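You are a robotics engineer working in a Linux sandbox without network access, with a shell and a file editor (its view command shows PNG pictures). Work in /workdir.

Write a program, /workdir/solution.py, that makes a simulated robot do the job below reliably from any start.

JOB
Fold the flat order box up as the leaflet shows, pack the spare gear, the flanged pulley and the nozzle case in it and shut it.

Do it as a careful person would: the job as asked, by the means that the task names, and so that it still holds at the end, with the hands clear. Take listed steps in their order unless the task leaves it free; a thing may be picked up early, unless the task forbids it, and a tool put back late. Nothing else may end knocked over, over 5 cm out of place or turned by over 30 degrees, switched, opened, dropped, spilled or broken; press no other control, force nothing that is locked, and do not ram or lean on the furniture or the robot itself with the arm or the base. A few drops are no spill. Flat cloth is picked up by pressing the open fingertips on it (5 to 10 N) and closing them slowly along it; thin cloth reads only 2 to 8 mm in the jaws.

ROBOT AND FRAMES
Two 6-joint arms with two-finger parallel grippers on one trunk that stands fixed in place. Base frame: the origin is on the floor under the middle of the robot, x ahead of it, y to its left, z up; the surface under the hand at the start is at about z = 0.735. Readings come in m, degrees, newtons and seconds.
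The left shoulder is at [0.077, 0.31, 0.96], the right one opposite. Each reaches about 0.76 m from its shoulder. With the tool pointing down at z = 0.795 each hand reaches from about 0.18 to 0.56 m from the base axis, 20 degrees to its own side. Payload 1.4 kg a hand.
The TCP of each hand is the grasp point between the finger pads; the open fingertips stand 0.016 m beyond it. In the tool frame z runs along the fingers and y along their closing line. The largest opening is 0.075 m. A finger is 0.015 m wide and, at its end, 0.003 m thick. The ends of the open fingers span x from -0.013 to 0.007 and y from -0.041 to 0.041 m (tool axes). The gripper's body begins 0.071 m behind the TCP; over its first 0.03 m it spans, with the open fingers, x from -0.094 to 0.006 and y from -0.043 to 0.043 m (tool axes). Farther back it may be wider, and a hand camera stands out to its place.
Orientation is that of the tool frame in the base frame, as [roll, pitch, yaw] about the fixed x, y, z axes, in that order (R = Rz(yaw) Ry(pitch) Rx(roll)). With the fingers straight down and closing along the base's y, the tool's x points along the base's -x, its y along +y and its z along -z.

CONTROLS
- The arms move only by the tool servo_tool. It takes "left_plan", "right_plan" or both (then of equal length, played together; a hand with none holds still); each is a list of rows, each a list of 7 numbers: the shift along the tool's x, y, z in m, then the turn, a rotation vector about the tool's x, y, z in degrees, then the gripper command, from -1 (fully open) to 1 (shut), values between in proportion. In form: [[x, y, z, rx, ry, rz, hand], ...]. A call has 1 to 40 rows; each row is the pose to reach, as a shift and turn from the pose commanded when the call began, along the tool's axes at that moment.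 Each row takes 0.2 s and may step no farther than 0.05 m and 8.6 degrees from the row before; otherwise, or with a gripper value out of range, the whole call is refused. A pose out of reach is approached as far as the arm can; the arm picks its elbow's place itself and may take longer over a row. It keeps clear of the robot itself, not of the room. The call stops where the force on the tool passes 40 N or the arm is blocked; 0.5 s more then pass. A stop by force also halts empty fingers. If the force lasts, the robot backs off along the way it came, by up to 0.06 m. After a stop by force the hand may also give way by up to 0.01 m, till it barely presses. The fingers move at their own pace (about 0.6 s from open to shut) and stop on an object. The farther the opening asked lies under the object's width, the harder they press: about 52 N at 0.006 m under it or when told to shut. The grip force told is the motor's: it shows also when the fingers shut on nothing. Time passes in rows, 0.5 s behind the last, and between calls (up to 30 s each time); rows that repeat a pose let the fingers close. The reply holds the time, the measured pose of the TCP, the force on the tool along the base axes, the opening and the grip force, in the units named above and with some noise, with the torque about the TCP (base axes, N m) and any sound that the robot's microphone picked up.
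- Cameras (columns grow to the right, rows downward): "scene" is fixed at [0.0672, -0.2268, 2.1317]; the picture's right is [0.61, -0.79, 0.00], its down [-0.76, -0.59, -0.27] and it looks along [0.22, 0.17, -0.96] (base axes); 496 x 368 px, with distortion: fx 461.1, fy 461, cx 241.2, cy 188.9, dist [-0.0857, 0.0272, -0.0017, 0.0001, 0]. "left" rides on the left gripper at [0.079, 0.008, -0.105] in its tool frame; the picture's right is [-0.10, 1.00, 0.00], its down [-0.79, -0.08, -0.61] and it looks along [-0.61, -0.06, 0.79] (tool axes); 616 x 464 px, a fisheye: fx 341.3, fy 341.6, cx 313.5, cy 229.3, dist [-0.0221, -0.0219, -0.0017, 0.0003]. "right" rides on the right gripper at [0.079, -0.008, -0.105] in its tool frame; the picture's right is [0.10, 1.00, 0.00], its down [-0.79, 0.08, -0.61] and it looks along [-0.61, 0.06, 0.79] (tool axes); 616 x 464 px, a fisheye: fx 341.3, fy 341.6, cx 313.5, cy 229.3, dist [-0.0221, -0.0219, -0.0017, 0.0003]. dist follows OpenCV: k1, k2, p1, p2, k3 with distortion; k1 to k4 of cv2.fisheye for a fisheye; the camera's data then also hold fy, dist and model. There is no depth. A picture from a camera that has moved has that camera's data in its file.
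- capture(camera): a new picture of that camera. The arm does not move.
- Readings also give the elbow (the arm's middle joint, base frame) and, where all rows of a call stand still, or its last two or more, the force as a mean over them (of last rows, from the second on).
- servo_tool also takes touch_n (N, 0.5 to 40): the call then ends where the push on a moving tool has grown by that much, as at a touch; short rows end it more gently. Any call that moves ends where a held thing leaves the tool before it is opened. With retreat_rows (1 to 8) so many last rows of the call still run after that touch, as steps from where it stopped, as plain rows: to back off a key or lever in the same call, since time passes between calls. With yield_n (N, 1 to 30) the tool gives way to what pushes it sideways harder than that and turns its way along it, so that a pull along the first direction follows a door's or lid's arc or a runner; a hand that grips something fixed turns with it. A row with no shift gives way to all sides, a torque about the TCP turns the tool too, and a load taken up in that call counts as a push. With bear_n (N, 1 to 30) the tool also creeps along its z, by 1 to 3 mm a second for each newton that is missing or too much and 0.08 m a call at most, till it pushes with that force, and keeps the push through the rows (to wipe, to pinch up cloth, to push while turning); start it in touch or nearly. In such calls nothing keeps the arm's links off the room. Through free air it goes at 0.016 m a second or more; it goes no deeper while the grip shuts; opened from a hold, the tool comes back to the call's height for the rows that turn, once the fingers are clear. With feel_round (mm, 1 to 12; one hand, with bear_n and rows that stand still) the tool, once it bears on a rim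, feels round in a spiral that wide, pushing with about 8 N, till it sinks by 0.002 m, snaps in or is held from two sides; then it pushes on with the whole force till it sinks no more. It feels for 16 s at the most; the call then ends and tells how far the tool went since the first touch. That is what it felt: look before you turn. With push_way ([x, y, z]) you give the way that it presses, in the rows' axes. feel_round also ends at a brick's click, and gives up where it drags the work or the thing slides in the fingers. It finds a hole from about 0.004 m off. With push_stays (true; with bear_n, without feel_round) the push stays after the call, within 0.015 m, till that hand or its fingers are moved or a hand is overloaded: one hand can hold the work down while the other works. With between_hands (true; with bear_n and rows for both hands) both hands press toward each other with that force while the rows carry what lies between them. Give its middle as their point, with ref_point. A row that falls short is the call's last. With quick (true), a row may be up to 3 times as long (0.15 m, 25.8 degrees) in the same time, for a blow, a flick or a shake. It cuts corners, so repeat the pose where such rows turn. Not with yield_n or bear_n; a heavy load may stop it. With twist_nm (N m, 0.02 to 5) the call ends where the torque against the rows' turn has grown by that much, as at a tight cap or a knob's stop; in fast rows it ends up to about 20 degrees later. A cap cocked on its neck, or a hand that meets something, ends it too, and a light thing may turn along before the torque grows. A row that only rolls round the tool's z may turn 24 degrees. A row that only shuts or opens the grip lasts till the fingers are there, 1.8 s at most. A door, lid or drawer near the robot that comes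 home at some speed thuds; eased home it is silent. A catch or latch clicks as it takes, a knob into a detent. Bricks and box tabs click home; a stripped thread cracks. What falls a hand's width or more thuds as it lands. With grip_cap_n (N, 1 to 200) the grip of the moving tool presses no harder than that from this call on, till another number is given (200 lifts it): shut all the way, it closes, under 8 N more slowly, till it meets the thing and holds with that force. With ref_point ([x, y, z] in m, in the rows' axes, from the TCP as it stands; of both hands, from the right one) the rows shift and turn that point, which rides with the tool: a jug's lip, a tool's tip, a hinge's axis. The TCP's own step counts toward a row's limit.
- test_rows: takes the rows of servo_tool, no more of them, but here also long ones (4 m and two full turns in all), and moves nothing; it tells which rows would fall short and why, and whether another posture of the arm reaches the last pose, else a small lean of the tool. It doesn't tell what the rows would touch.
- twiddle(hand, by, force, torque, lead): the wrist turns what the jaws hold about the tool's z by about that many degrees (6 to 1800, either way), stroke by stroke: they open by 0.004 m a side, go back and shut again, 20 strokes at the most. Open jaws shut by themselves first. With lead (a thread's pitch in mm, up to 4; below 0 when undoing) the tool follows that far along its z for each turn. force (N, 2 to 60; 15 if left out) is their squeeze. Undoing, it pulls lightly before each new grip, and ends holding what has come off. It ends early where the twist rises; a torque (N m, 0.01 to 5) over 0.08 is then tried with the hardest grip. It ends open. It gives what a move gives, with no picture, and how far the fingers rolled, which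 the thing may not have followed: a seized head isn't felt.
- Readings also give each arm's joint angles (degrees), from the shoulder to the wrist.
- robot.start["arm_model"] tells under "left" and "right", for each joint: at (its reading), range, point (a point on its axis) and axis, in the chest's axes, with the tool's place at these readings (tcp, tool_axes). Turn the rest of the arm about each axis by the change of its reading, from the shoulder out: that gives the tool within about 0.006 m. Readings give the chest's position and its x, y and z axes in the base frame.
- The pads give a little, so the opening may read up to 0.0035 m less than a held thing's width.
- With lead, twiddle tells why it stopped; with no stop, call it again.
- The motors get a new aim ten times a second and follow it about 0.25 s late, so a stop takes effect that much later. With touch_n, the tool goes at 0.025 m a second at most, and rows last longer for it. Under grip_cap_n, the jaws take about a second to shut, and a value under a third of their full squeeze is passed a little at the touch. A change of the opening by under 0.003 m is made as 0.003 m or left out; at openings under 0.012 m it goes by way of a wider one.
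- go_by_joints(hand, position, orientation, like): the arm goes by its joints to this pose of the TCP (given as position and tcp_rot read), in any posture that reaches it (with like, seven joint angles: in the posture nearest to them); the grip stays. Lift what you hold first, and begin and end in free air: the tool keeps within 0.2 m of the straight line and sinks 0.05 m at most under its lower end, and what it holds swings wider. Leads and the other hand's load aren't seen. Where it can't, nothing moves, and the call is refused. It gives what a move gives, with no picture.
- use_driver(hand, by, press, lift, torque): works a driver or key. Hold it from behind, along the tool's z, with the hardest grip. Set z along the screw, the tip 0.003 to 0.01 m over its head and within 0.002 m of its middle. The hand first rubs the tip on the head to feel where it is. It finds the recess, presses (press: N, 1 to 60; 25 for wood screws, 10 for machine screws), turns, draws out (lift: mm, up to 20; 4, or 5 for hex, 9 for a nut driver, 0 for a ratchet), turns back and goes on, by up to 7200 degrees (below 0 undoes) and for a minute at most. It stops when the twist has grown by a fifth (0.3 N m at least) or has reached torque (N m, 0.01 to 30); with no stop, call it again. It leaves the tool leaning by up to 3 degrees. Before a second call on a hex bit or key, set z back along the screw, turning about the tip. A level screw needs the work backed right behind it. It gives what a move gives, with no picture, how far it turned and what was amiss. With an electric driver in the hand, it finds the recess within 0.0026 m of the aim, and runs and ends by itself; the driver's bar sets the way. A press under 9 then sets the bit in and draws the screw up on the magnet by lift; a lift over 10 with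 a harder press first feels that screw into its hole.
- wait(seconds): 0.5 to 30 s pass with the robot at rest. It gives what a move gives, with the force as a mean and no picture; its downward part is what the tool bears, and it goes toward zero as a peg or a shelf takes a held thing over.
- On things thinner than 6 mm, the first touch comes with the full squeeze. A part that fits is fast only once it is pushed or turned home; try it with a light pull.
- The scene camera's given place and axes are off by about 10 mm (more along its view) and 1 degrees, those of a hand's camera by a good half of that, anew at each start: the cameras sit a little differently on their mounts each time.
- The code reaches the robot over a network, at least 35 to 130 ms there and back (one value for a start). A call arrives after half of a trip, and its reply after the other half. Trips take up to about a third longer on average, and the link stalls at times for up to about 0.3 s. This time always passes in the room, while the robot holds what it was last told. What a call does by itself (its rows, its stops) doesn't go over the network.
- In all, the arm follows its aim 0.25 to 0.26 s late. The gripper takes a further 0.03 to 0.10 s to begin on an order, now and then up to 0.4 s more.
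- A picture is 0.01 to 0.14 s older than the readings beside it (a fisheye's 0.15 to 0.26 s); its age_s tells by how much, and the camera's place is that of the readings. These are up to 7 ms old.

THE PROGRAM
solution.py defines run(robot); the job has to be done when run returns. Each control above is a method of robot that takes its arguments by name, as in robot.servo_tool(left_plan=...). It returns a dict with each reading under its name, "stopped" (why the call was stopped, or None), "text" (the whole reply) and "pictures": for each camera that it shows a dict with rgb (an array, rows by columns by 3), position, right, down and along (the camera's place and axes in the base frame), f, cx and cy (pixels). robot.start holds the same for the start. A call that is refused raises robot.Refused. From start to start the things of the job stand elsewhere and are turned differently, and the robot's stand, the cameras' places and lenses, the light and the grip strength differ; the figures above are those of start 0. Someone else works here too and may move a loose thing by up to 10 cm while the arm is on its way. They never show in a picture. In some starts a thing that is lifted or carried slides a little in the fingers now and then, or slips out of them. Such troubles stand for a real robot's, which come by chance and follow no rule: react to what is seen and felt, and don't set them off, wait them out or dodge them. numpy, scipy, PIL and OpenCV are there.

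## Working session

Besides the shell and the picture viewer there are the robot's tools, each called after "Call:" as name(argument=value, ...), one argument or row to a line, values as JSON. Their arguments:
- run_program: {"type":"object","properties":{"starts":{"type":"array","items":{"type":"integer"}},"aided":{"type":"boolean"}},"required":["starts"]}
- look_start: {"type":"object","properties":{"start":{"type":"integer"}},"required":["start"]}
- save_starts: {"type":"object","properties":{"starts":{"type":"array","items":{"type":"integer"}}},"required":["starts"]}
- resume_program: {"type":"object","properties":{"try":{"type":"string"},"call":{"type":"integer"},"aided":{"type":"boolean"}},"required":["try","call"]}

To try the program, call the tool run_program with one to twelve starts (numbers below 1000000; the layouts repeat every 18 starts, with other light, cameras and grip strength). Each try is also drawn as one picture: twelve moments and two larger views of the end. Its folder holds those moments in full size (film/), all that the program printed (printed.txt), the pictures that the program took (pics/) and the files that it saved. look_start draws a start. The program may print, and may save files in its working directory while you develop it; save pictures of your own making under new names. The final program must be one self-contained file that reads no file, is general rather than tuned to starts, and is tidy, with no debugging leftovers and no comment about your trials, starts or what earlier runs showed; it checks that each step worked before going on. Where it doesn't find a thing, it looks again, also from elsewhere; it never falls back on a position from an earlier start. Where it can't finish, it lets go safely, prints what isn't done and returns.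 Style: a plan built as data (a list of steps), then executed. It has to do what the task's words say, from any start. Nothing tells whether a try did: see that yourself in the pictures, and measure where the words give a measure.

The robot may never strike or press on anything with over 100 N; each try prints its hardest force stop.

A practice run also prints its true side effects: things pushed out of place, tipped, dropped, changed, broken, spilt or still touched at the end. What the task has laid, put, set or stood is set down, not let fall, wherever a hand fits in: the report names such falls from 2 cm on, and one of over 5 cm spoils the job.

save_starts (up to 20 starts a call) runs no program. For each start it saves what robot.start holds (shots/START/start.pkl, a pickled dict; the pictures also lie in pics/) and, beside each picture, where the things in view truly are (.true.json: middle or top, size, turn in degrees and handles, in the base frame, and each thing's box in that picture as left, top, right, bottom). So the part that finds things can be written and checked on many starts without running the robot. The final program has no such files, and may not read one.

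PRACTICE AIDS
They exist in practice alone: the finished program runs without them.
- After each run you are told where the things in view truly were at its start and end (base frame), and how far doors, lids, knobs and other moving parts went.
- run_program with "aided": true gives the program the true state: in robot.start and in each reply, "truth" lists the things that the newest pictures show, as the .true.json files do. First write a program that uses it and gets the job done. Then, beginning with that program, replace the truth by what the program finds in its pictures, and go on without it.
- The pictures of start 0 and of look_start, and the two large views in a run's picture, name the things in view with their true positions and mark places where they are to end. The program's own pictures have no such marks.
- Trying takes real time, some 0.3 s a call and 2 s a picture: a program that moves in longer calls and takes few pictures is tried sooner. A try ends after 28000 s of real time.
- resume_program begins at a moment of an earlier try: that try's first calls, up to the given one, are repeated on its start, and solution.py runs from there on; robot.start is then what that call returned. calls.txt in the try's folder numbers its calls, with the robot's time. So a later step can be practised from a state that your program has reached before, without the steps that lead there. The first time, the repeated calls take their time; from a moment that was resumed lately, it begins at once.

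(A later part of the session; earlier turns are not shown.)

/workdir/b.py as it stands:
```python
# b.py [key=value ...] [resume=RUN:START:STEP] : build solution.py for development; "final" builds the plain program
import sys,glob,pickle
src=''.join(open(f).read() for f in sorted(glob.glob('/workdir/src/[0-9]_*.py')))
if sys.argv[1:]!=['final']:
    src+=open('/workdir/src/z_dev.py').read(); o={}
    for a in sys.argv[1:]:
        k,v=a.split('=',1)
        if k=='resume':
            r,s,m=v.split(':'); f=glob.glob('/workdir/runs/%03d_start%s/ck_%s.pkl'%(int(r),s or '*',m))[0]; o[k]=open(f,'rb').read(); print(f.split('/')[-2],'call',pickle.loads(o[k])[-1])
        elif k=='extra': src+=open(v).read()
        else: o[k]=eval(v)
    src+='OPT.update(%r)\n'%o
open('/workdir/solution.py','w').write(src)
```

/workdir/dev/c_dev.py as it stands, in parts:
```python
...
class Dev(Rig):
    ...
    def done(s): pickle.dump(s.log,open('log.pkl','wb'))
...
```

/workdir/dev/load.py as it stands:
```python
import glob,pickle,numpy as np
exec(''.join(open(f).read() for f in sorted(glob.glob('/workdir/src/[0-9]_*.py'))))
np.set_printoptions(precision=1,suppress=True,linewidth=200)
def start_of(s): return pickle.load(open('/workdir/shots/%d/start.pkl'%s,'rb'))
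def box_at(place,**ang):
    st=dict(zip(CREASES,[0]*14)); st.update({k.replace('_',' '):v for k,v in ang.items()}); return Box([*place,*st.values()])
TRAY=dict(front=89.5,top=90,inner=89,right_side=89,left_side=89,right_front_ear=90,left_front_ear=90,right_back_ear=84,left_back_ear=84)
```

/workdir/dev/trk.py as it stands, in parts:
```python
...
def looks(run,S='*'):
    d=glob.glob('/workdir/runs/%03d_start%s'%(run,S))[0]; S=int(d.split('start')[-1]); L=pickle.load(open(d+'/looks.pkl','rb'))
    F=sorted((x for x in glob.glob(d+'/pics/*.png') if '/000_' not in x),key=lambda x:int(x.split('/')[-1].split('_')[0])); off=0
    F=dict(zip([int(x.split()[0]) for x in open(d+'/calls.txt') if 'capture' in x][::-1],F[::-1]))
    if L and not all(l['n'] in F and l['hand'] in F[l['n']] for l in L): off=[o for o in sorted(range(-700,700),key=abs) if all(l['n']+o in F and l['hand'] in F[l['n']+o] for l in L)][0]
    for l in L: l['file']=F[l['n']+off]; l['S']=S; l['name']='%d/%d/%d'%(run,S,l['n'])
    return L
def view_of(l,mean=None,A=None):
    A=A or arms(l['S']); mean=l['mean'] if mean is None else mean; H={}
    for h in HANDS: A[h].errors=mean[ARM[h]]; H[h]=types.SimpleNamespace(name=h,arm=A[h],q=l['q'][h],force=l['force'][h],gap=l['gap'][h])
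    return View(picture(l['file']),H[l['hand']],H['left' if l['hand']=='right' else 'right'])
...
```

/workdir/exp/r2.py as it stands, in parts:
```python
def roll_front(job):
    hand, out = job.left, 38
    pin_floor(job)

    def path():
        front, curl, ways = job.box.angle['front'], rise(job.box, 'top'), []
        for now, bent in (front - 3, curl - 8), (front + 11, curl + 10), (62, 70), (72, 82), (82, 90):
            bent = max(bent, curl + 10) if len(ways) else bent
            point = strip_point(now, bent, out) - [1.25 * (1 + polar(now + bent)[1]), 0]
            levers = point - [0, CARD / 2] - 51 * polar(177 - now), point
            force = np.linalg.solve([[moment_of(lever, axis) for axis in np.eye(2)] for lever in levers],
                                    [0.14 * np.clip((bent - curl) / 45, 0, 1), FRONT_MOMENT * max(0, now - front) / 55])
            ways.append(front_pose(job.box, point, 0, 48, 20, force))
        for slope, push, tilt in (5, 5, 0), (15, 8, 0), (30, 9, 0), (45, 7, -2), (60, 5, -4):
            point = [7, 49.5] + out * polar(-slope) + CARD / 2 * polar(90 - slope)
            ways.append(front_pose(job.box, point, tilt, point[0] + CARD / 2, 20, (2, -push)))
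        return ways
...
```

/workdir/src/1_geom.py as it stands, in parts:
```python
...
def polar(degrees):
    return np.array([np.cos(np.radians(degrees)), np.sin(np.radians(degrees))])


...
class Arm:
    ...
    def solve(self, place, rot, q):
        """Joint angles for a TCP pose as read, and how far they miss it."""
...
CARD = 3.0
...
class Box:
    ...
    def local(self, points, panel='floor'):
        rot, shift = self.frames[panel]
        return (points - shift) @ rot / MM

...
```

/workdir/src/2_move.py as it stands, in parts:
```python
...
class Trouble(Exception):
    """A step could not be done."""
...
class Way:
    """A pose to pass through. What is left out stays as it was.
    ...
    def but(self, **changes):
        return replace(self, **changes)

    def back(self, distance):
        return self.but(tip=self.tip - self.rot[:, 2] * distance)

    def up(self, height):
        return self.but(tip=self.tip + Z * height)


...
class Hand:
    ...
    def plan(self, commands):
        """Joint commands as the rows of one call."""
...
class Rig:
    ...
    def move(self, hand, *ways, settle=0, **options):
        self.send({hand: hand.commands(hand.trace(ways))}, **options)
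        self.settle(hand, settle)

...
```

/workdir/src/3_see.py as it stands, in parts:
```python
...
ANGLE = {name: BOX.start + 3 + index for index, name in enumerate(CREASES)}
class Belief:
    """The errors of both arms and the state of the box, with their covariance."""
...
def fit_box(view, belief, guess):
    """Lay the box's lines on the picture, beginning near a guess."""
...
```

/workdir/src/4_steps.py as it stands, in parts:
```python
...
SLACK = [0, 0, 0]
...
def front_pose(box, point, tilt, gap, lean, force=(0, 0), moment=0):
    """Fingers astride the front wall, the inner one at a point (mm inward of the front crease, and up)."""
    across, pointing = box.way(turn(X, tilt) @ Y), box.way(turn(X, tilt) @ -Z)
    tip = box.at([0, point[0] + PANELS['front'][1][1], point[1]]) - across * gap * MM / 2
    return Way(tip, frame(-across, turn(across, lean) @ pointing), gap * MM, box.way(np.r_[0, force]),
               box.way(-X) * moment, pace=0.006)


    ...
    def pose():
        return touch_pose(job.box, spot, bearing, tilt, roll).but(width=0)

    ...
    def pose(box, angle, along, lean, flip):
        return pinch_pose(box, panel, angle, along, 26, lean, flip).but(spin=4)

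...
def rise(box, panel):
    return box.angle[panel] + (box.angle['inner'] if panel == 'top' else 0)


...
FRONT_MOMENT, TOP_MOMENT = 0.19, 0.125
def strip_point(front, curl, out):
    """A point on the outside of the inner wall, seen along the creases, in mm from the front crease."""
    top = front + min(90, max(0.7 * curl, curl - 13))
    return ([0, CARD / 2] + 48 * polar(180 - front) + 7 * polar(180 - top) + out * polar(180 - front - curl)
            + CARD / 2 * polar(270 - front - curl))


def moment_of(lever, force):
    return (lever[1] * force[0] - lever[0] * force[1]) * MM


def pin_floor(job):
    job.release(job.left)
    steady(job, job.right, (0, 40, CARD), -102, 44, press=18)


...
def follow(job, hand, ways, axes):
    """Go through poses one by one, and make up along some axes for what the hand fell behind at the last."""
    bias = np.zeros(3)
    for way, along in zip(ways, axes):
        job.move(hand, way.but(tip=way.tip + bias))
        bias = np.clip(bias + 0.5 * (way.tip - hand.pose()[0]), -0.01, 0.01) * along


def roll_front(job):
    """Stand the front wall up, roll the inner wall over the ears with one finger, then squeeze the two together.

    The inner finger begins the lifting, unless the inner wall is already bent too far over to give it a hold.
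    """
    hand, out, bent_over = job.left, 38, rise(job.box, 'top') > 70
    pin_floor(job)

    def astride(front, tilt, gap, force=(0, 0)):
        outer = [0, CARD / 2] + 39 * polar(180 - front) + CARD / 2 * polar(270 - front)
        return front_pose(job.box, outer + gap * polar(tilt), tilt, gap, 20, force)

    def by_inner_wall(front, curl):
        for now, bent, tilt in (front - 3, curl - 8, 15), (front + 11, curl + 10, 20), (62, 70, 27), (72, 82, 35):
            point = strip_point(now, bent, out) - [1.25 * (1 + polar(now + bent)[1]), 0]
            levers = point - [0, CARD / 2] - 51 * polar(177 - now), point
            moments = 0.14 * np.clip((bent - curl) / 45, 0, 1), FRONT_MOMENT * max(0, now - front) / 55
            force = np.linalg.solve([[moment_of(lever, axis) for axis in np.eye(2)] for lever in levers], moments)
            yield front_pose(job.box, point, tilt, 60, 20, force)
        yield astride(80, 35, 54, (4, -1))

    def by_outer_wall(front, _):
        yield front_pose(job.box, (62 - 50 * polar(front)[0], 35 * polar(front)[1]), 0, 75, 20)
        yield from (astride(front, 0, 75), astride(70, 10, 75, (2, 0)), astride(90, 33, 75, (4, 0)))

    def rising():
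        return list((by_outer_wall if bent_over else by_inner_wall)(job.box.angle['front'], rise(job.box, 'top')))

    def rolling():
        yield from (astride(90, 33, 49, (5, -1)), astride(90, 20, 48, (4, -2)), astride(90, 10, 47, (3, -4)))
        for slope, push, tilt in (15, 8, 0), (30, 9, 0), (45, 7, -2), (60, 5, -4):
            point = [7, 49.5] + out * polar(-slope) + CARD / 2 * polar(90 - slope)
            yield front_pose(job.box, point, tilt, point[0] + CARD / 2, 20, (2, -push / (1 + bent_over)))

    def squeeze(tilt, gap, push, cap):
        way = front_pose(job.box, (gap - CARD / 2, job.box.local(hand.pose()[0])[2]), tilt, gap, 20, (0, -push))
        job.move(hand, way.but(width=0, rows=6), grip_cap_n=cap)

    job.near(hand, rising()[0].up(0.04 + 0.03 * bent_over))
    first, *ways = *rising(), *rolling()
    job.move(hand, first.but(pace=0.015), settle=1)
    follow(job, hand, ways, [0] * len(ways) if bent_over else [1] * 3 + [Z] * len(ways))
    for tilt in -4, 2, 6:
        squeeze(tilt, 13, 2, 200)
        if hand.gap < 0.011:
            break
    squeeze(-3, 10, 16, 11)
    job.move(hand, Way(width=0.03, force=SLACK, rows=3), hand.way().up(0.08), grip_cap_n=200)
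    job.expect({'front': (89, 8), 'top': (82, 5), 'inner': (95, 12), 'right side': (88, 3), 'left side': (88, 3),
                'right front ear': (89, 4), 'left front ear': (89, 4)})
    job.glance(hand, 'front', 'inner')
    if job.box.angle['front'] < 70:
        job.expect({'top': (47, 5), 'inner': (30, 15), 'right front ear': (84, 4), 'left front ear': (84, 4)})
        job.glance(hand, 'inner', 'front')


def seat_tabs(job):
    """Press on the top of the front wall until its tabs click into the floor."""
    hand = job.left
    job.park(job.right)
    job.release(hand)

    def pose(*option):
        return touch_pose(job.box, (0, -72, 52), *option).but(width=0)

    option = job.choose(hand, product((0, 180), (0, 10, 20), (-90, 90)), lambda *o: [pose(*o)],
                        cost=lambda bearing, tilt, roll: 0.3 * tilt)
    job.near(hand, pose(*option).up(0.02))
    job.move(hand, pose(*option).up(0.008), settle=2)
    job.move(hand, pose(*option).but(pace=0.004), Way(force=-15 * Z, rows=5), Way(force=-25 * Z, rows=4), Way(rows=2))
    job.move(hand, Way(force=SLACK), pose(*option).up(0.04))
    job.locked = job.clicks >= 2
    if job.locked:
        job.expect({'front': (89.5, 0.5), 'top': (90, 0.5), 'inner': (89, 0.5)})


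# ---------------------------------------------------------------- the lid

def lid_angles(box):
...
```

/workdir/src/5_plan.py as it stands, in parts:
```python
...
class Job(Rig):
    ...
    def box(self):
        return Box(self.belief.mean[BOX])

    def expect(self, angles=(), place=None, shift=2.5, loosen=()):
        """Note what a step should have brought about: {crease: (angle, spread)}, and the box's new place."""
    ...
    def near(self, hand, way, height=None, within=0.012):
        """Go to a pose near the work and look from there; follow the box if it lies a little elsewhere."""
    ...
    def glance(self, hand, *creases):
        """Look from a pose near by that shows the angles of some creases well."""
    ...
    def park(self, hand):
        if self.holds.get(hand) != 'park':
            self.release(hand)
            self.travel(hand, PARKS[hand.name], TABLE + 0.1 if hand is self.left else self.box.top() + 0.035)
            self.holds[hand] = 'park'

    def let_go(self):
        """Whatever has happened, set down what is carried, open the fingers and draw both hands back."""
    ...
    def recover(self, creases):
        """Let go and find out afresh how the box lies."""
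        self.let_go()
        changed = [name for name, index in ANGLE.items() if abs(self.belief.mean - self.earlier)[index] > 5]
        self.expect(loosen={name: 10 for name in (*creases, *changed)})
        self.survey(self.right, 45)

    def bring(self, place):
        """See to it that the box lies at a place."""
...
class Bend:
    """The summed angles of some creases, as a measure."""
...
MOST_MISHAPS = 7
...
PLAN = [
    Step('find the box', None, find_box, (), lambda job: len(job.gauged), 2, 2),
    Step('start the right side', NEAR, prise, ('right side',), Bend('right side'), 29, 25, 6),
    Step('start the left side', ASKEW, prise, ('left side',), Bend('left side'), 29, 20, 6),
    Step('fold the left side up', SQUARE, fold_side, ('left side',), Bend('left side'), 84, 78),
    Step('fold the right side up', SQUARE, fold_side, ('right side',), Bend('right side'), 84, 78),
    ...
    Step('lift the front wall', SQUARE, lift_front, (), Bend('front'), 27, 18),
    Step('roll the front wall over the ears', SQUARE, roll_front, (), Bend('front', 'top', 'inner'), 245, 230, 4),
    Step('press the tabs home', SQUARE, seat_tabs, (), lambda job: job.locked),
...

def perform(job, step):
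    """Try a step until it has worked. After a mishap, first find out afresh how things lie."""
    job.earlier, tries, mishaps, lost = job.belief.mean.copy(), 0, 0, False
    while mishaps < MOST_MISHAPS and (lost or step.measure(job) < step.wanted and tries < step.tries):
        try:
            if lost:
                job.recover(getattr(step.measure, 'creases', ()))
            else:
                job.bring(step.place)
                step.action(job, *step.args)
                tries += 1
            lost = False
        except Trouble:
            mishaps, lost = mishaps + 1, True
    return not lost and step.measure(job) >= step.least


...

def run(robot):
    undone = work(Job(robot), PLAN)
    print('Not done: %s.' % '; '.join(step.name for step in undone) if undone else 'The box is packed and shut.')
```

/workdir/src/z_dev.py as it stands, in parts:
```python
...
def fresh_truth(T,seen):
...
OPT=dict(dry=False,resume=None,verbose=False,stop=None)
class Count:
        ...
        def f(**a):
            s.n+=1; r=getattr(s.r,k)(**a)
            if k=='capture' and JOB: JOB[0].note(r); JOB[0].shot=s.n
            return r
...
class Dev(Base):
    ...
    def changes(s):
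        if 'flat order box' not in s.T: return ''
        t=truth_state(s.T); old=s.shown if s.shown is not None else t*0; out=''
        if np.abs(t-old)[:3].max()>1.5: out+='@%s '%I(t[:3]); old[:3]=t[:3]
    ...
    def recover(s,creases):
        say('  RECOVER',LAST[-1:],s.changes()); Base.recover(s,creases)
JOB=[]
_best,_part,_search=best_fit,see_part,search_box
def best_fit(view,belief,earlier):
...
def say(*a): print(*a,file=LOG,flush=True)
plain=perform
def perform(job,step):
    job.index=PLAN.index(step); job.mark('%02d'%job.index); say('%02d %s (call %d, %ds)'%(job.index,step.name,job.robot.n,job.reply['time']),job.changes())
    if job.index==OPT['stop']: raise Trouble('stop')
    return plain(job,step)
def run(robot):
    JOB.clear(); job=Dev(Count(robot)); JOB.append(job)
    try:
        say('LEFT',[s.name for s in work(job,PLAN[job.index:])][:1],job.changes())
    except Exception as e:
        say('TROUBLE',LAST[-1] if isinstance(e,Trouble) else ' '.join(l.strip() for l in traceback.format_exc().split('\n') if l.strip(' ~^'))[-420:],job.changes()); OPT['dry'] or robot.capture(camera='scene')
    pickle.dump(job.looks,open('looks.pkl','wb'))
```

```bash
cd /workdir && python3 lg.py 93 23 12:13 | cut -c1-200
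```

```text
12 roll the front wall over the ears (call 252, 606s)
l -1,-156,110 e 1,-1,-2 F 0,1,-3 R 0,-1,2 w60
l254 n110 .90 | E -13,-3,-1
l 0,-157,68 e 0,0,-1 F -1,1,-3 R 0,0,1 w60
l 1,-126,71 e -1,2,2 F 0,2,-2 R 0,-1,1 w60 f=53 t=53 lfe=80
l 1,-105,62 e -2,6,5 F 0,3,-4 R 2,-1,2 w60 f=59 t=70 i=4 rfe=83 lfe=82
l 2,-82,48 e -3,7,7 F 0,3,-4 R 0,0,4 w60 f=73 t=81 rfe=89 lfe=92
l 1,-66,54 e -3,9,6 F -1,7,-3 R -3,8,3 w56 t=76 i=6 rfe=86 lfe=86
l 1,-72,50 e -1,15,10 F -1,8,-4 R -3,9,1 w53 f=62 t=84 i=12
l 1,-63,48 e -1,8,8 F 1,3,0 R -4,8,0 w53 f=73 rfe=98 ls=84 lfe=98
l 1,-58,44 e -1,4,8 F 1,2,-1 R -4,7,1 w52 f=79 i=14 rs=87 rfe=105 ls=87 lfe=104
l 1,-56,41 e -1,0,9 F 1,0,-3 R -1,2,5 w52 f=84 t=89 rs=89 rfe=91 ls=89 lfe=89
l 2,-56,40 e -2,-1,0 F 0,2,-9 R -4,6,10 w52 rfe=89
l 1,-56,39 e -1,-3,-10 F -1,2,-9 R -3,5,10 w52 i=16
l 1,-57,38 e -1,-7,-22 F -1,3,-10 R -4,6,12 w52
l -2,-60,40 e 2,-11,-2 F 0,-2,1 R 4,-8,0 w52 f=82
l -2,-64,41 e 2,-8,-1 F 0,-1,-2 R 3,-6,1 w52 f=76 i=21
l -2,-72,40 e 2,0,1 F 0,1,-3 R 2,-5,2 w45 f=70 t=13 i=108
l 3,-70,37 e -3,-3,3 F 0,-1,-15 R -2,3,15 w46 f=72 t=21 i=101 rfe=94 lfe=93
l -1,-62,93 e 1,-11,26 F 2,-4,10 R -5,7,-9 w45 @420,-161,195 f=52 t=15 i=106 b=21 rfe=87 lfe=87 t21
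l 14,-67,93 e 19,-5,25 F 4,-3,12 R 10,-6,-6 w45 @411,-156,199 t20
l273 n94 .60 f~95 t~85(5) i~-11(6) rfe~97(6) lfe~89(3) | t20 | E -3,-3,-7 f+42 t+70 i-117 b-21 rfe+9
RECOVER ['the box does not look as expected'] t20
!! stopped in row 3 (right hand): the force on the tool passed its limit at 40 N (the readings are from after the stop); the commanded pose is now the measured one
l 19,-66,103 e 0,0,0 F 0,0,0 R -2,2,-1 w55 @408,-157,200 f=44 t=31 i=62 b=4 rs=88 rfe=84 lfe=85
l 20,-68,102 e 0,2,1 F 0,0,0 R 0,1,0 w65
r 10,38,8 e -4,0,0 F 0,0,0 R -1,0,2 w20 @413,-156,200
r 15,68,30 e -3,-2,6 F 1,2,6 R 0,1,-1 w20 rbe=79
r 14,67,86 e -2,-1,6 F 1,2,7 R 0,0,-1 w20
l -34,-444,185 e 0,0,0 F 0,0,-1 R 3,0,0 w75
r 32,5,186 e 0,0,1 F 0,0,0 R 3,0,1 w75
r283 n207 .92 f~72 t~81(6) i~106(5) rfe~84 lfe~87 | E -20,3,-1 f+29 t+49 i+44 b-4 l+3
r283 n212 .89 f~71 t~88(6) i~106(10) rs~92 rfe~83 lfe~87 | E -18,4,-1 f+28 t+56 i+44 b-4 l+3 rs+5
13 press the tabs home (call 283, 654s)
r 212,229,216 e 0,1,-1 F 0,0,-1 R 2,-1,1 w75
# left 18 180,20,90
l 2,-70,74 e -2,-2,-1 F -1,0,-2 R 0,-2,2 w0
l286 n134 .54 t~99(4) i~114(4) | E -18,2,-1 f+28 t+67 i+52 b-4
RECOVER ['the box does not look as expected']
l 1,-73,71 e -1,1,2 F 0,0,-1 R -3,5,0 w20 @408,-155,201 f=36 t=44 rfe=82 lfe=83
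l 0,-71,95 e 0,-1,-3 F 0,0,-1 R 1,-3,0 w20
r 212,229,216 e -1,1,-1 F 0,0,-1 R 2,-1,0 w75
r 212,229,216 e -1,1,-1 F 0,0,-1 R 1,0,1 w75
l -84,-429,185 e 0,0,0 F 0,0,-1 R 2,-1,0 w75
r 33,2,187 e 0,1,0 F 0,0,1 R 0,-1,0 w75
r295 n209 .90 f~76 t~78(5) i~109(4) | E -16,1,0 f+40 t+34 i+47 b-4 rs+3 lfe+4
r295 n212 .90 f~76 t~78(5) i~109(4) | E -15,1,0 f+40 t+34 i+47 b-4 rs+4 lfe+3
r 218,224,215 e -1,-1,0 F 0,0,-1 R 3,-1,0 w75
# left 15 180,20,90
l 2,-75,64 e -2,3,8 F 0,0,0 R 4,-7,0 w0 f=33 t=46 i=63
l298 n121 .69 t~112(4) i~136(4) | E -10,-8,0 f+44 t+66 i+73 b-4 rfe+4 lfe+5
RECOVER ['the box does not look as expected']
l 0,-74,63 e 0,2,10 F 0,0,0 R 2,-3,-1 w20 @405,-155,202 f=31 ls=87 lfe=81
l 0,-75,84 e 0,3,9 F 1,0,2 R -1,1,-1 w20 t=44 i=60
r 218,224,215 e -2,0,0 F 0,0,0 R 2,-2,0 w75
r 218,224,215 e -2,0,0 F 0,0,0 R 2,0,0 w75
l -95,-428,184 e 0,0,1 F 0,0,1 R 2,0,0 w75
r 33,1,187 e -1,1,0 F 0,0,1 R 0,-1,0 w75
r307 n216 .89 t~76(4) i~109(4) | E -17,0,0 f+41 t+32 i+49 b-4 rs+5 lfe+5
r307 n215 .88 t~91(5) i~109(6) | E -15,1,0 f+46 t+47 i+49 b-4 rs+5 lfe+4
# right 15 92,0,0,1
r 89,0,67 e 1,0,0 F 0,0,-2 R -2,0,1 w30
r309 n132 .91 t~90(5) i~108(6) | E -15,-2,0 f+47 t+46 i+48 b-3 rs+3 lfe+4
r 90,0,57 e -1,0,0 F 0,0,-2 R 0,0,2 w30
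r 91,0,26 e -1,0,1 F 0,0,-1 R -2,0,1 w2 f=33 rs=92 rfe=88
r 81,-8,27 e -1,0,0 F 0,-1,-1 R -2,-1,1 w2 @415,-157,195
r 90,0,87 e -1,0,0 F 0,0,2 R 1,0,-2 w36 rs=88 rfe=82
r314 n146 .90 t~88(5) i~106(6) rs~90 | E -16,-2,-1 f+48 t+44 i+46 lfe+4
r 197,240,215 e -2,0,0 F 0,0,2 R 0,0,-2 w75
# left 17 180,20,90
l 1,-71,74 e -1,-1,-1 F 0,0,0 R 3,-5,1 w0
l317 n119 .66 t~84(4) i~115(4) | E -15,-2,-1 f+48 t+40 i+55 lfe+4
RECOVER ['the box does not look as expected']
l 0,-72,72 e 0,0,1 F 0,0,1 R -2,2,-1 w20
l 0,-72,93 e 0,0,-1 F 0,0,1 R -5,9,0 w20
r 197,240,215 e -2,-1,0 F 0,0,2 R 0,0,-1 w75
r 197,240,215 e -2,-1,0 F 0,0,2 R -1,0,0 w75
l -42,-443,185 e 0,0,0 F 0,0,-1 R 0,0,-1 w75
r 33,3,186 e 0,1,1 F 0,0,1 R -2,-1,0 w75
r326 n210 .91 f~67 t~89(5) i~106(6) | E -15,-1,0 f+34 t+46 i+46
r326 n210 .90 f~67 t~92(5) i~106(6) | E -15,-2,-1 f+34 t+48 i+46
r 197,241,215 e -1,-1,0 F 0,0,-1 R 2,-1,0 w75
# left 17 180,20,90
l 1,-71,75 e -1,-1,-2 F -1,0,-1 R 1,-3,1 w0
l329 n136 .63 t~120(4) i~122(4) | E -11,-7,0 f+34 t+76 i+62
RECOVER ['the box does not look as expected']
l 1,-72,71 e -1,0,2 F 0,0,-1 R -1,3,1 w20
l 1,-74,87 e -1,2,3 F 0,0,1 R -5,7,-2 w20
r 197,240,215 e -2,0,0 F 0,0,0 R 2,-1,0 w75
r 197,240,215 e -2,0,0 F 0,0,0 R 2,0,1 w75
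l -42,-441,184 e -1,-1,1 F 0,0,1 R 1,-1,-1 w75
r 33,4,186 e 0,0,1 F 0,0,1 R -2,-1,-1 w75
r338 n210 .89 f~67 t~92(5) i~106(5) lfe~81 | E -15,-1,-1 f+33 t+48 i+46
r338 n210 .89 f~67 t~92(5) i~106(5) lfe~80 | E -15,-1,-1 f+33 t+48 i+46
r 196,241,215 e 0,0,0 F 0,0,-1 R 4,-2,1 w75
# left 17 180,20,90
l 2,-70,72 e -2,-2,0 F -1,0,-1 R -2,3,0 w0
l341 n138 .60 t~108(4) i~122(4) | E -14,-2,-1 f+34 t+64 i+62
RECOVER ['the box does not look as expected']
l 1,-72,70 e -1,0,3 F 0,0,0 R -1,1,0 w20
l 0,-72,91 e 0,0,-2 F 0,0,1 R -4,6,-1 w20
r 197,241,215 e -1,0,0 F 0,0,-1 R 2,-1,1 w75
r 197,241,215 e -1,0,0 F 0,0,-1 R 3,-1,1 w75
l -41,-441,184 e -1,-1,1 F 0,0,0 R 2,-1,0 w75
r 34,4,186 e -1,1,1 F 0,0,1 R -3,-1,-1 w75
r350 n209 .91 f~67 t~92(5) i~106(5) lfe~79 | E -15,-1,-1 f+34 t+48 i+46
r350 n209 .91 f~67 t~92(5) i~106(5) lfe~79 | E -15,-1,-1 f+34 t+48 i+46
r 197,241,215 e -1,0,0 F 0,0,1 R 2,-1,1 w75
# left 17 180,20,90
l 2,-70,73 e -2,-2,0 F -1,0,-1 R 3,-5,1 w0
l353 n138 .61 t~114(4) i~119(4) | E -14,-1,-1 f+34 t+71 i+59
RECOVER ['the box does not look as expected']
l 1,-74,67 e -1,2,6 F 0,0,0 R -3,5,-1 w20
l 1,-70,90 e -1,-2,-1 F 0,-1,0 R 4,-4,0 w20
r 197,241,215 e -1,0,0 F 0,0,1 R 2,0,0 w75
r 197,241,215 e -1,0,0 F 0,0,1 R 3,-1,1 w75
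l -42,-442,185 e 1,0,0 F 0,0,-2 R 3,0,0 w75
r 33,4,185 e 0,1,2 F 0,0,1 R -2,-2,0 w75
r362 n209 .89 f~67 t~90(5) i~106(5) lfe~78 | E -15,-1,-1 f+34 t+46 i+46
r362 n209 .89 f~67 t~90(5) i~106(5) lfe~78 | E -15,-1,-1 f+34 t+46 i+46
r 198,240,215 e -1,0,0 F 0,0,0 R 2,-2,0 w75
# left 17 180,20,90
l 2,-70,74 e -2,-2,-1 F -1,0,-1 R 0,-2,1 w0
l365 n138 .62 t~113(4) i~121(4) | E -12,-2,-1 f+33 t+69 i+60
l 1,-74,67 e -1,2,6 F 0,0,1 R -1,2,0 w20
l 1,-71,90 e -1,-1,0 F 0,0,1 R 3,-4,0 w20
r 198,240,215 e -1,0,0 F 0,0,0 R 2,-1,0 w75
r 198,240,215 e -1,0,0 F 0,0,0 R 1,-1,1 w75
l -41,-441,185 e 0,-1,0 F 0,0,0 R 3,0,1 w75
r 197,239,214 e -1,1,1 F 0,0,2 R -2,1,-1 w75
LEFT ['press the tabs home']
```

```bash
cd /workdir && python3 - <<'E'
s=open('src/4_steps.py').read()
a=s.index('def roll_front(job):'); b=s.index('def seat_tabs(job):')
new='''def roll_front(job):
    """Stand the front wall up and roll the inner wall over the ears with one finger, then squeeze the two together.

    An inner wall that is already bent far over gives the finger no hold: then the other finger stands the wall up.
    Ears that were dragged along hold the inner wall up: then it is let up a little, so that they spring back.
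    """
    hand, out, bent_over = job.left, 38, rise(job.box, 'top') > 70
    pin_floor(job)

    def astride(front, tilt, gap, force, height=35):
        outer = [0, CARD / 2] + height * polar(180 - front) + CARD / 2 * polar(270 - front)
        return front_pose(job.box, outer + gap * polar(tilt), tilt, gap, 20, force)

    def by_inner_wall(front, curl):
        for now, bent in (front - 3, curl - 8), (front + 11, curl + 10), (62, 70), (72, 82), (82, 90):
            point = strip_point(now, bent, out) - [1.25 * (1 + polar(now + bent)[1]), 0]
            levers = point - [0, CARD / 2] - 51 * polar(177 - now), point
            moments = 0.14 * np.clip((bent - curl) / 45, 0, 1), FRONT_MOMENT * max(0, now - front) / 55
            force = np.linalg.solve([[moment_of(lever, axis) for axis in np.eye(2)] for lever in levers], moments)
            yield front_pose(job.box, point, 0, 48, 20, force)

    def by_outer_wall(front, _):
        yield front_pose(job.box, (62 - 50 * polar(front)[0], 35 * polar(front)[1]), 0, 75, 20)
        for now, tilt, gap in (front, 0, 75), (70, 0, 75), (90, 0, 75), (90, 30, 75), (90, 30, 46), (90, 8, 46):
            yield astride(now, tilt, gap, (6 * (now - front) / (90 - front), 0))

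    def rising():
        return list((by_outer_wall if bent_over else by_inner_wall)(job.box.angle['front'], rise(job.box, 'top')))

    def rolling(*stages):
        for slope, push, tilt in stages:
            point = [7, 49.5] + out * polar(-slope) + CARD / 2 * polar(90 - slope)
            yield front_pose(job.box, point, tilt, point[0] + CARD / 2, 20, (2, -push / (1 + bent_over)))

    def squeeze(tilt, gap, push, cap):
        way = front_pose(job.box, (gap - CARD / 2, job.box.local(hand.pose()[0])[2]), tilt, gap, 20, (0, -push))
        job.move(hand, way.but(width=0, rows=6), grip_cap_n=cap)

    job.near(hand, rising()[0].up(0.04 + 0.03 * bent_over))
    first, *ways = *rising(), *rolling(*((5, 5, 0), (15, 8, 0), (30, 9, 0))[2 * bent_over:])
    job.move(hand, first.but(pace=0.015), settle=1)
    follow(job, hand, ways, [0] * len(ways) if bent_over else [1] * 3 + [Z] * len(ways))
    for _ in range(2):
        if job.box.local(hand.pose()[0])[2] > 39:
            job.move(hand, astride(90, 3, 41, (6, -4), 39), astride(90, 24, 43, (7, 0), 39), Way(rows=3))
            follow(job, hand, [astride(90, 8, 42, (6, -3), 39), *rolling((15, 6, 0), (30, 8, 0))], [0, Z, Z])
    follow(job, hand, rolling((45, 7, -2), (60, 5, -4)), [Z, Z])
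    for tilt in -4, 2, 6:
        squeeze(tilt, 13, 2, 200)
        if hand.gap < 0.011:
            break
    squeeze(-3, 10, 16, 11)
    job.move(hand, Way(width=0.03, force=SLACK, rows=3), hand.way().up(0.08), grip_cap_n=200)
    job.expect({'front': (89, 8), 'top': (82, 5), 'inner': (95, 12), 'right side': (88, 3), 'left side': (88, 3),
                'right front ear': (89, 4), 'left front ear': (89, 4)})
    job.glance(hand, 'front', 'inner')
    if job.box.angle['front'] < 70:
        job.expect({'top': (47, 5), 'inner': (30, 15), 'right front ear': (84, 4), 'left front ear': (84, 4)})
        job.glance(hand, 'inner', 'front')


'''
s=s[:a]+new+s[b:]
open('src/4_steps.py','w').write(s)
s=open('src/z_dev.py').read()
s=s.replace("say('  RECOVER',LAST[-1:],s.changes()); Base","say('  RECOVER',LAST[-1:],s.changes())\n        if OPT.get('halt'): raise RuntimeError('halt')\n        Base")
open('src/z_dev.py','w').write(s)
E
python3 b.py verbose=1 stop=13 halt=1 resume=89:23:12
```

```text
089_start23 call 249
```

Call:
resume_program(
  try="089_start23",
  call=249,
  aided=true,
)

```text
start 23: the program ran to its end; ended at 642 s after 27 calls; force stops 0; side effects: order box is still touched; picture: runs/094_start23/film.png
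truly, at the start (base frame, m): flat order box middle [0.478, -0.17, 0.736], turned -178.0 degrees; spare gear middle [0.393, 0.111, 0.754], turned -73.0 degrees; flat order box inside top [0.478, -0.172, 0.738], turned -178.0 degrees; flanged pulley middle [0.473, 0.135, 0.754], turned -73.0 degrees; nozzle case middle [0.552, 0.158, 0.754], turned -69.0 degrees; flat order box right front ear middle [0.359, -0.071, 0.736], turned to -0.0 degrees (shut 90.0, open 0.0); flat order box right side middle [0.362, -0.173, 0.736], turned to 0.0 degrees (shut 90.0, open 0.0); flat order box right back ear middle [0.365, -0.273, 0.736], turned to 0.0 degrees (shut 90.0, open 0.0); flat order box front wall middle [0.475, -0.069, 0.736], turned to -0.0 degrees (shut 90.0, open 0.0); flat order box wall top middle [0.474, -0.042, 0.736], turned to -0.0 degrees (shut 90.0, open 0.0); flat order box inner wall middle [0.473, -0.015, 0.736], turned to 0.0 degrees (shut 90.0, open 0.0); flat order box back wall middle [0.48, -0.271, 0.736], turned to -0.0 degrees (shut 90.0, open 0.0); flat order box right lid wing middle [0.378, -0.372, 0.736], turned to 0.0 degrees (shut 90.0, open 0.0); order board middle [0.468, 0.133, 0.74], turned -73.0 degrees; flat order box left front ear middle [0.59, -0.064, 0.736], turned to -0.0 degrees (shut 90.0, open 0.0); flat order box left side middle [0.593, -0.167, 0.736], turned to 0.0 degrees (shut 90.0, open 0.0)
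truly, at the end (base frame, m): flat order box middle [0.419, -0.155, 0.736], turned -166.0 degrees; spare gear middle [0.393, 0.111, 0.754], turned -73.0 degrees; flat order box inside top [0.42, -0.157, 0.738], turned -166.0 degrees; flanged pulley middle [0.473, 0.135, 0.754], turned -73.0 degrees; nozzle case middle [0.552, 0.158, 0.754], turned -69.0 degrees; flat order box back wall middle [0.444, -0.253, 0.736], turned to 0.2 degrees (shut 90.0, open 0.0); flat order box right back ear middle [0.376, -0.246, 0.76], turned to 81.1 degrees (shut 90.0, open 0.0); flat order box left back ear middle [0.5, -0.214, 0.76], turned to 83.3 degrees (shut 90.0, open 0.0); flat order box wall top middle [0.401, -0.084, 0.785], turned to 81.3 degrees (shut 90.0, open 0.0); flat order box right side middle [0.331, -0.178, 0.761], turned to 91.4 degrees (shut 90.0, open 0.0); flat order box right front ear middle [0.341, -0.099, 0.76], turned to 89.6 degrees (shut 90.0, open 0.0); flat order box left side middle [0.507, -0.133, 0.761], turned to 91.5 degrees (shut 90.0, open 0.0); flat order box inner wall middle [0.402, -0.088, 0.762], turned to 97.7 degrees (shut 90.0, open 0.0); flat order box front wall middle [0.4, -0.081, 0.761], turned to 89.5 degrees (shut 90.0, open 0.0); flat order box lid middle [0.467, -0.346, 0.737], turned to -0.2 degrees (shut 90.0, open 0.0); flat order box right lid wing middle [0.366, -0.374, 0.737], turned to 0.0 degrees (shut 90.0, open 0.0)
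truly, parts that move: flat order box right front ear turns from 90 (shut) to 0 (open) degrees: -0 at the start, -0 to 108.4 on the way, 89.6 at the end; flat order box right side turns from 90 (shut) to 0 (open) degrees: 0 at the start, 0 to 91.7 on the way, 91.4 at the end; flat order box right back ear turns from 90 (shut) to 0 (open) degrees: 0 at the start, 0 to 81.1 on the way, 81.1 at the end; flat order box front wall turns from 90 (shut) to 0 (open) degrees: -0 at the start, -0 to 91.2 on the way, 89.5 at the end; flat order box wall top turns from 90 (shut) to 0 (open) degrees: -0 at the start, -0 to 99.1 on the way, 81.3 at the end; flat order box inner wall turns from 90 (shut) to 0 (open) degrees: 0 at the start, 0 to 110.7 on the way, 97.7 at the end; flat order box back wall turns from 90 (shut) to 0 (open) degrees: -0 at the start, -0 to 0.4 on the way, 0.2 at the end; flat order box right lid wing turns from 90 (shut) to 0 (open) degrees: 0 at the start, 0 to 0 on the way, 0 at the end
```

```bash
cd /workdir && python3 lg.py 94 23 12:13 | cut -c1-200 | head -60
```

```text
12 roll the front wall over the ears (call 252, 606s)
l 0,-152,115 e 0,-1,0 F 0,0,-1 R -1,1,0 w48
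l254 n112 .90 | E -13,-3,-1
l 0,-151,77 e 0,-1,-1 F -1,0,-2 R 0,0,1 w48
l 0,-152,75 e 0,0,1 F 0,0,-2 R 2,-3,2 w48
l 0,-122,81 e 0,3,3 F 0,1,0 R 3,-3,1 w48 f=53 t=52 lfe=80
l 1,-101,76 e -1,5,5 F 0,1,-1 R -3,4,1 w48 f=61 t=68 i=4 rfe=84 lfe=83
l 1,-83,68 e -1,8,5 F 0,1,-1 R -4,7,3 w48 f=72 t=79 i=6 rfe=86 lfe=89
l 1,-68,60 e -2,9,3 F 0,0,0 R -5,9,3 w48 f=86 rfe=103 ls=84 lfe=106
l 1,-61,52 e -1,6,0 F 0,3,-5 R -4,7,4 w48 f=91 t=84 i=9 rs=90 rfe=108 ls=90 lfe=109
l 2,-59,46 e -2,4,-4 F -1,3,-11 R -1,4,11 w44 t=87 i=14 rs=92 ls=92
l 2,-58,45 e -2,1,-14 F -2,4,-17 R 1,-1,16 w41
l 0,-57,53 e 0,-2,-4 F -1,9,-2 R 0,4,2 w42 t=72 i=6 rfe=100 lfe=100
l 1,-55,47 e -1,-2,-3 F 0,6,-4 R -6,11,4 w42 t=88
l 1,-54,37 e -1,-1,4 F 1,0,-1 R -2,5,3 w45 t=98 i=14 rfe=91 lfe=91
l 2,-55,27 e -2,-2,7 F 0,1,-7 R 0,0,7 w42 i=27
l 2,-58,24 e -2,-1,1 F 0,2,-7 R -2,5,7 w36 i=36
!! stopped in row 2 (left hand): the held thing left the tool; the commanded pose is now the measured one
l 2,-65,23 e -2,1,-5 F -1,3,-7 R -2,6,8 w28 i=49
r -3,40,7 e 3,-1,-1 F 0,0,-19 R 1,3,21 w0
l 2,-65,23 e -2,1,-5 F -1,3,-7 R -2,6,8 w28
l 0,-73,24 e 0,2,-1 F 0,0,0 R -5,10,2 w9 t=69 i=111
!! heard: click, click
l 2,-73,23 e -2,0,1 F 0,0,-15 R 3,-3,16 w10 t=80 i=101
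l 0,-74,99 e 0,1,6 F 0,-1,3 R 2,-3,-1 w30 f=90 t=81 i=98
l 36,-74,112 e -3,2,6 F 0,-1,3 R 3,-4,0 w30
l275 n124 .96 f~89 t~82(5) i~92(5) rfe~95 lfe~89(6) | E -12,-4,0 i-5 rfe+5
13 press the tabs home (call 275, 638s)
TROUBLE stop
```

```bash
cd /workdir && cat > /tmp/t7.py <<'E'
exec(open('/workdir/dev/trk.py').read())
for a in sys.argv[1:]:
    run,S,n=a.split('/'); l=[l for l in looks(int(run),S) if l['n']==int(n)][-1]; v=view_of(l)
    b=Belief(); b.mean=l['mean'].copy(); b.cov=np.float64(l['cov']); t,ok=fresh_truth(l['T'],l['seen'])
    t0=time.time(); f=best_fit(v,b,l['earlier']); dt=time.time()-t0
    ix=[ANGLE[k] for k in('front','top','inner')]
    bb=b.but(ix,t[3:6],[6,6,8]); g=fit_box(v,bb,bb)
    print(a,'true',t[3:6],'| found',f.belief.mean[ix],'%.0f %.2f'%(f.score,f.share),'| from truth',g.belief.mean[ix],'%.0f %.2f'%(g.score,g.share),'%.1fs'%dt)
E
python3 /tmp/t7.py 89/23/268 89/23/272 89/23/281 89/23/284 92/23/272 93/23/283 93/23/286 93/23/295 93/23/309 93/23/326
```

```text
89/23/268 true [51.5 47.3 32.7] | found [50.2 65.9 12.5] 73 0.92 | from truth [50.6 48.6 32.4] 76 0.91 4.0s
89/23/272 true [47.  47.3 32.6] | found [ 48.4  43.3 113.6] 37 0.67 | from truth [45.9 45.2 35.4] 67 0.95 0.4s
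89/23/281 true [43.3 41.  29.7] | found [ 49.   54.6 115. ] 109 0.92 | from truth [46.5 39.8 28.8] 118 0.91 0.8s
89/23/284 true [43.3 41.  29.7] | found [ 44.5  40.2 108.8] 57 0.87 | from truth [43.5 38.4 33.4] 72 0.96 0.6s
92/23/272 true [51.4 46.  36.8] | found [50.2 84.5 90. ] 74 0.91 | from truth [48.8 47.7 39.3] 76 0.94 3.9s
93/23/283 true [43.4 31.5 61.7] | found [ 52.3 -18.8 108.8] 90 0.88 | from truth [47.  31.9 61.4] 84 0.83 8.7s
93/23/286 true [43.4 31.5 61.7] | found [ 71.1  98.6 113.8] 23 0.55 | from truth [46.2 29.4 65.2] 58 0.95 0.6s
93/23/295 true [36.1 44.2 61.8] | found [ 76.1  78.4 108.9] 118 0.90 | from truth [39.6 45.1 62.1] 127 0.91 0.8s
93/23/309 true [32.8 43.9 60.3] | found [ 79.5  89.9 108.2] 74 0.92 | from truth [35.4 44.6 59.9] 77 0.92 0.7s
93/23/326 true [33.1 43.9 60.3] | found [ 66.9  91.7 106.1] 125 0.91 | from truth [37.1 44.4 59.7] 126 0.90 3.4s
```

```bash
cd /workdir && python3 - <<'E'
s=open('src/4_steps.py').read()
s=s.replace('''    hand, out, bent_over = job.left, 38, rise(job.box, 'top') > 70
    pin_floor(job)
''','''    hand, out = job.left, 38
    pin_floor(job)
    if rise(job.box, 'top') > 60:
        job.expect({'front': (45, 10), 'top': (45, 5), 'inner': (35, 15), 'right front ear': (84, 4),
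                    'left front ear': (84, 4)})
        job.glance(hand, 'inner', 'front')
    bent_over = rise(job.box, 'top') > 70
''')
s=s.replace('''    if job.box.angle['front'] < 70:
        job.expect({'top': (47, 5), 'inner': (30, 15), 'right front ear': (84, 4), 'left front ear': (84, 4)})
        job.glance(hand, 'inner', 'front')
''','')
s=s.replace('''    job.near(hand, pose(*option).up(0.02))
    job.move(hand, pose(*option).up(0.008), settle=2)
    job.move(hand, pose(*option).but(pace=0.004), Way(force=-15 * Z''','''    job.near(hand, pose(*option).up(0.02))
    if job.box.angle['front'] < 80:
        return
    job.move(hand, pose(*option).up(0.008), settle=2)
    job.move(hand, pose(*option).but(pace=0.004), Way(force=-15 * Z''')
s=s.replace('''        job.expect({'front': (89.5, 0.5), 'top': (90, 0.5), 'inner': (89, 0.5)})
''','''        job.expect({'front': (89.5, 0.5), 'top': (90, 0.5), 'inner': (89, 0.5)})
    else:
        job.expect(loosen={'front': 10, 'inner': 10})
        job.glance(hand, 'front', 'inner')
''')
open('src/4_steps.py','w').write(s)
s=open('src/5_plan.py').read()
s=s.replace("Bend('front', 'top', 'inner'), 245, 230, 4)","Bend('front'), 83, 80, 4)")
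a=s.index('def perform(job, step):'); b=s.index('def run(robot):')
s=s[:a]+'''def perform(job, step, *before):
    """Try a step until it has worked.

    After a mishap, first find out afresh how things lie. If the step before has come undone, do that again.
    """
    job.earlier, tries, mishaps, setbacks, lost = job.belief.mean.copy(), 0, 0, 0, False
    while mishaps < MOST_MISHAPS and (lost or step.measure(job) < step.wanted and tries < step.tries):
        try:
            if lost:
                job.recover(getattr(step.measure, 'creases', ()))
            elif before and before[0].measure(job) < before[0].least and setbacks < 2:
                setbacks += 1
                perform(job, *before)
            else:
                job.bring(step.place)
                step.action(job, *step.args)
                tries += 1
            lost = False
        except Trouble:
            mishaps, lost = mishaps + 1, True
    return not lost and step.measure(job) >= step.least


def work(job, plan, first=0):
    """Do the steps in their order, and take the hands clear; returns the steps that are not done."""
    undone = [plan[k] for k in dropwhile(lambda k: perform(job, *plan[k::-1]), range(first, len(plan)))]
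    if undone:
        job.let_go()
    for hand in job.left, job.right:
        with suppress(Trouble):
            job.park(hand)
    return undone


'''+s[b:]
open('src/5_plan.py','w').write(s)
s=open('src/z_dev.py').read()
s=s.replace("def perform(job,step):","def perform(job,step,*before):").replace("return plain(job,step)","return plain(job,step,*before)").replace("work(job,PLAN[job.index:])","work(job,PLAN,job.index)")
s=s.replace("if job.index==OPT['stop']: raise Trouble('stop')","if job.index==OPT['stop']: raise RuntimeError('stop')")
open('src/z_dev.py','w').write(s)
E
python3 b.py verbose=0; python3 dry.py 22 | cut -c1-120 | tail -8
```

```text
18 set the right wing 
19 fold the flap  # right 15 -25,-55,1
20 pack the spare gear  # left 12 47,15,180
21 pack the flanged pulley  # left 12 50,30,180
22 pack the nozzle case  # left 12 90,25,180
23 stand the back wall up 
24 shut the lid 
25 press the lid home  LEFT []
```

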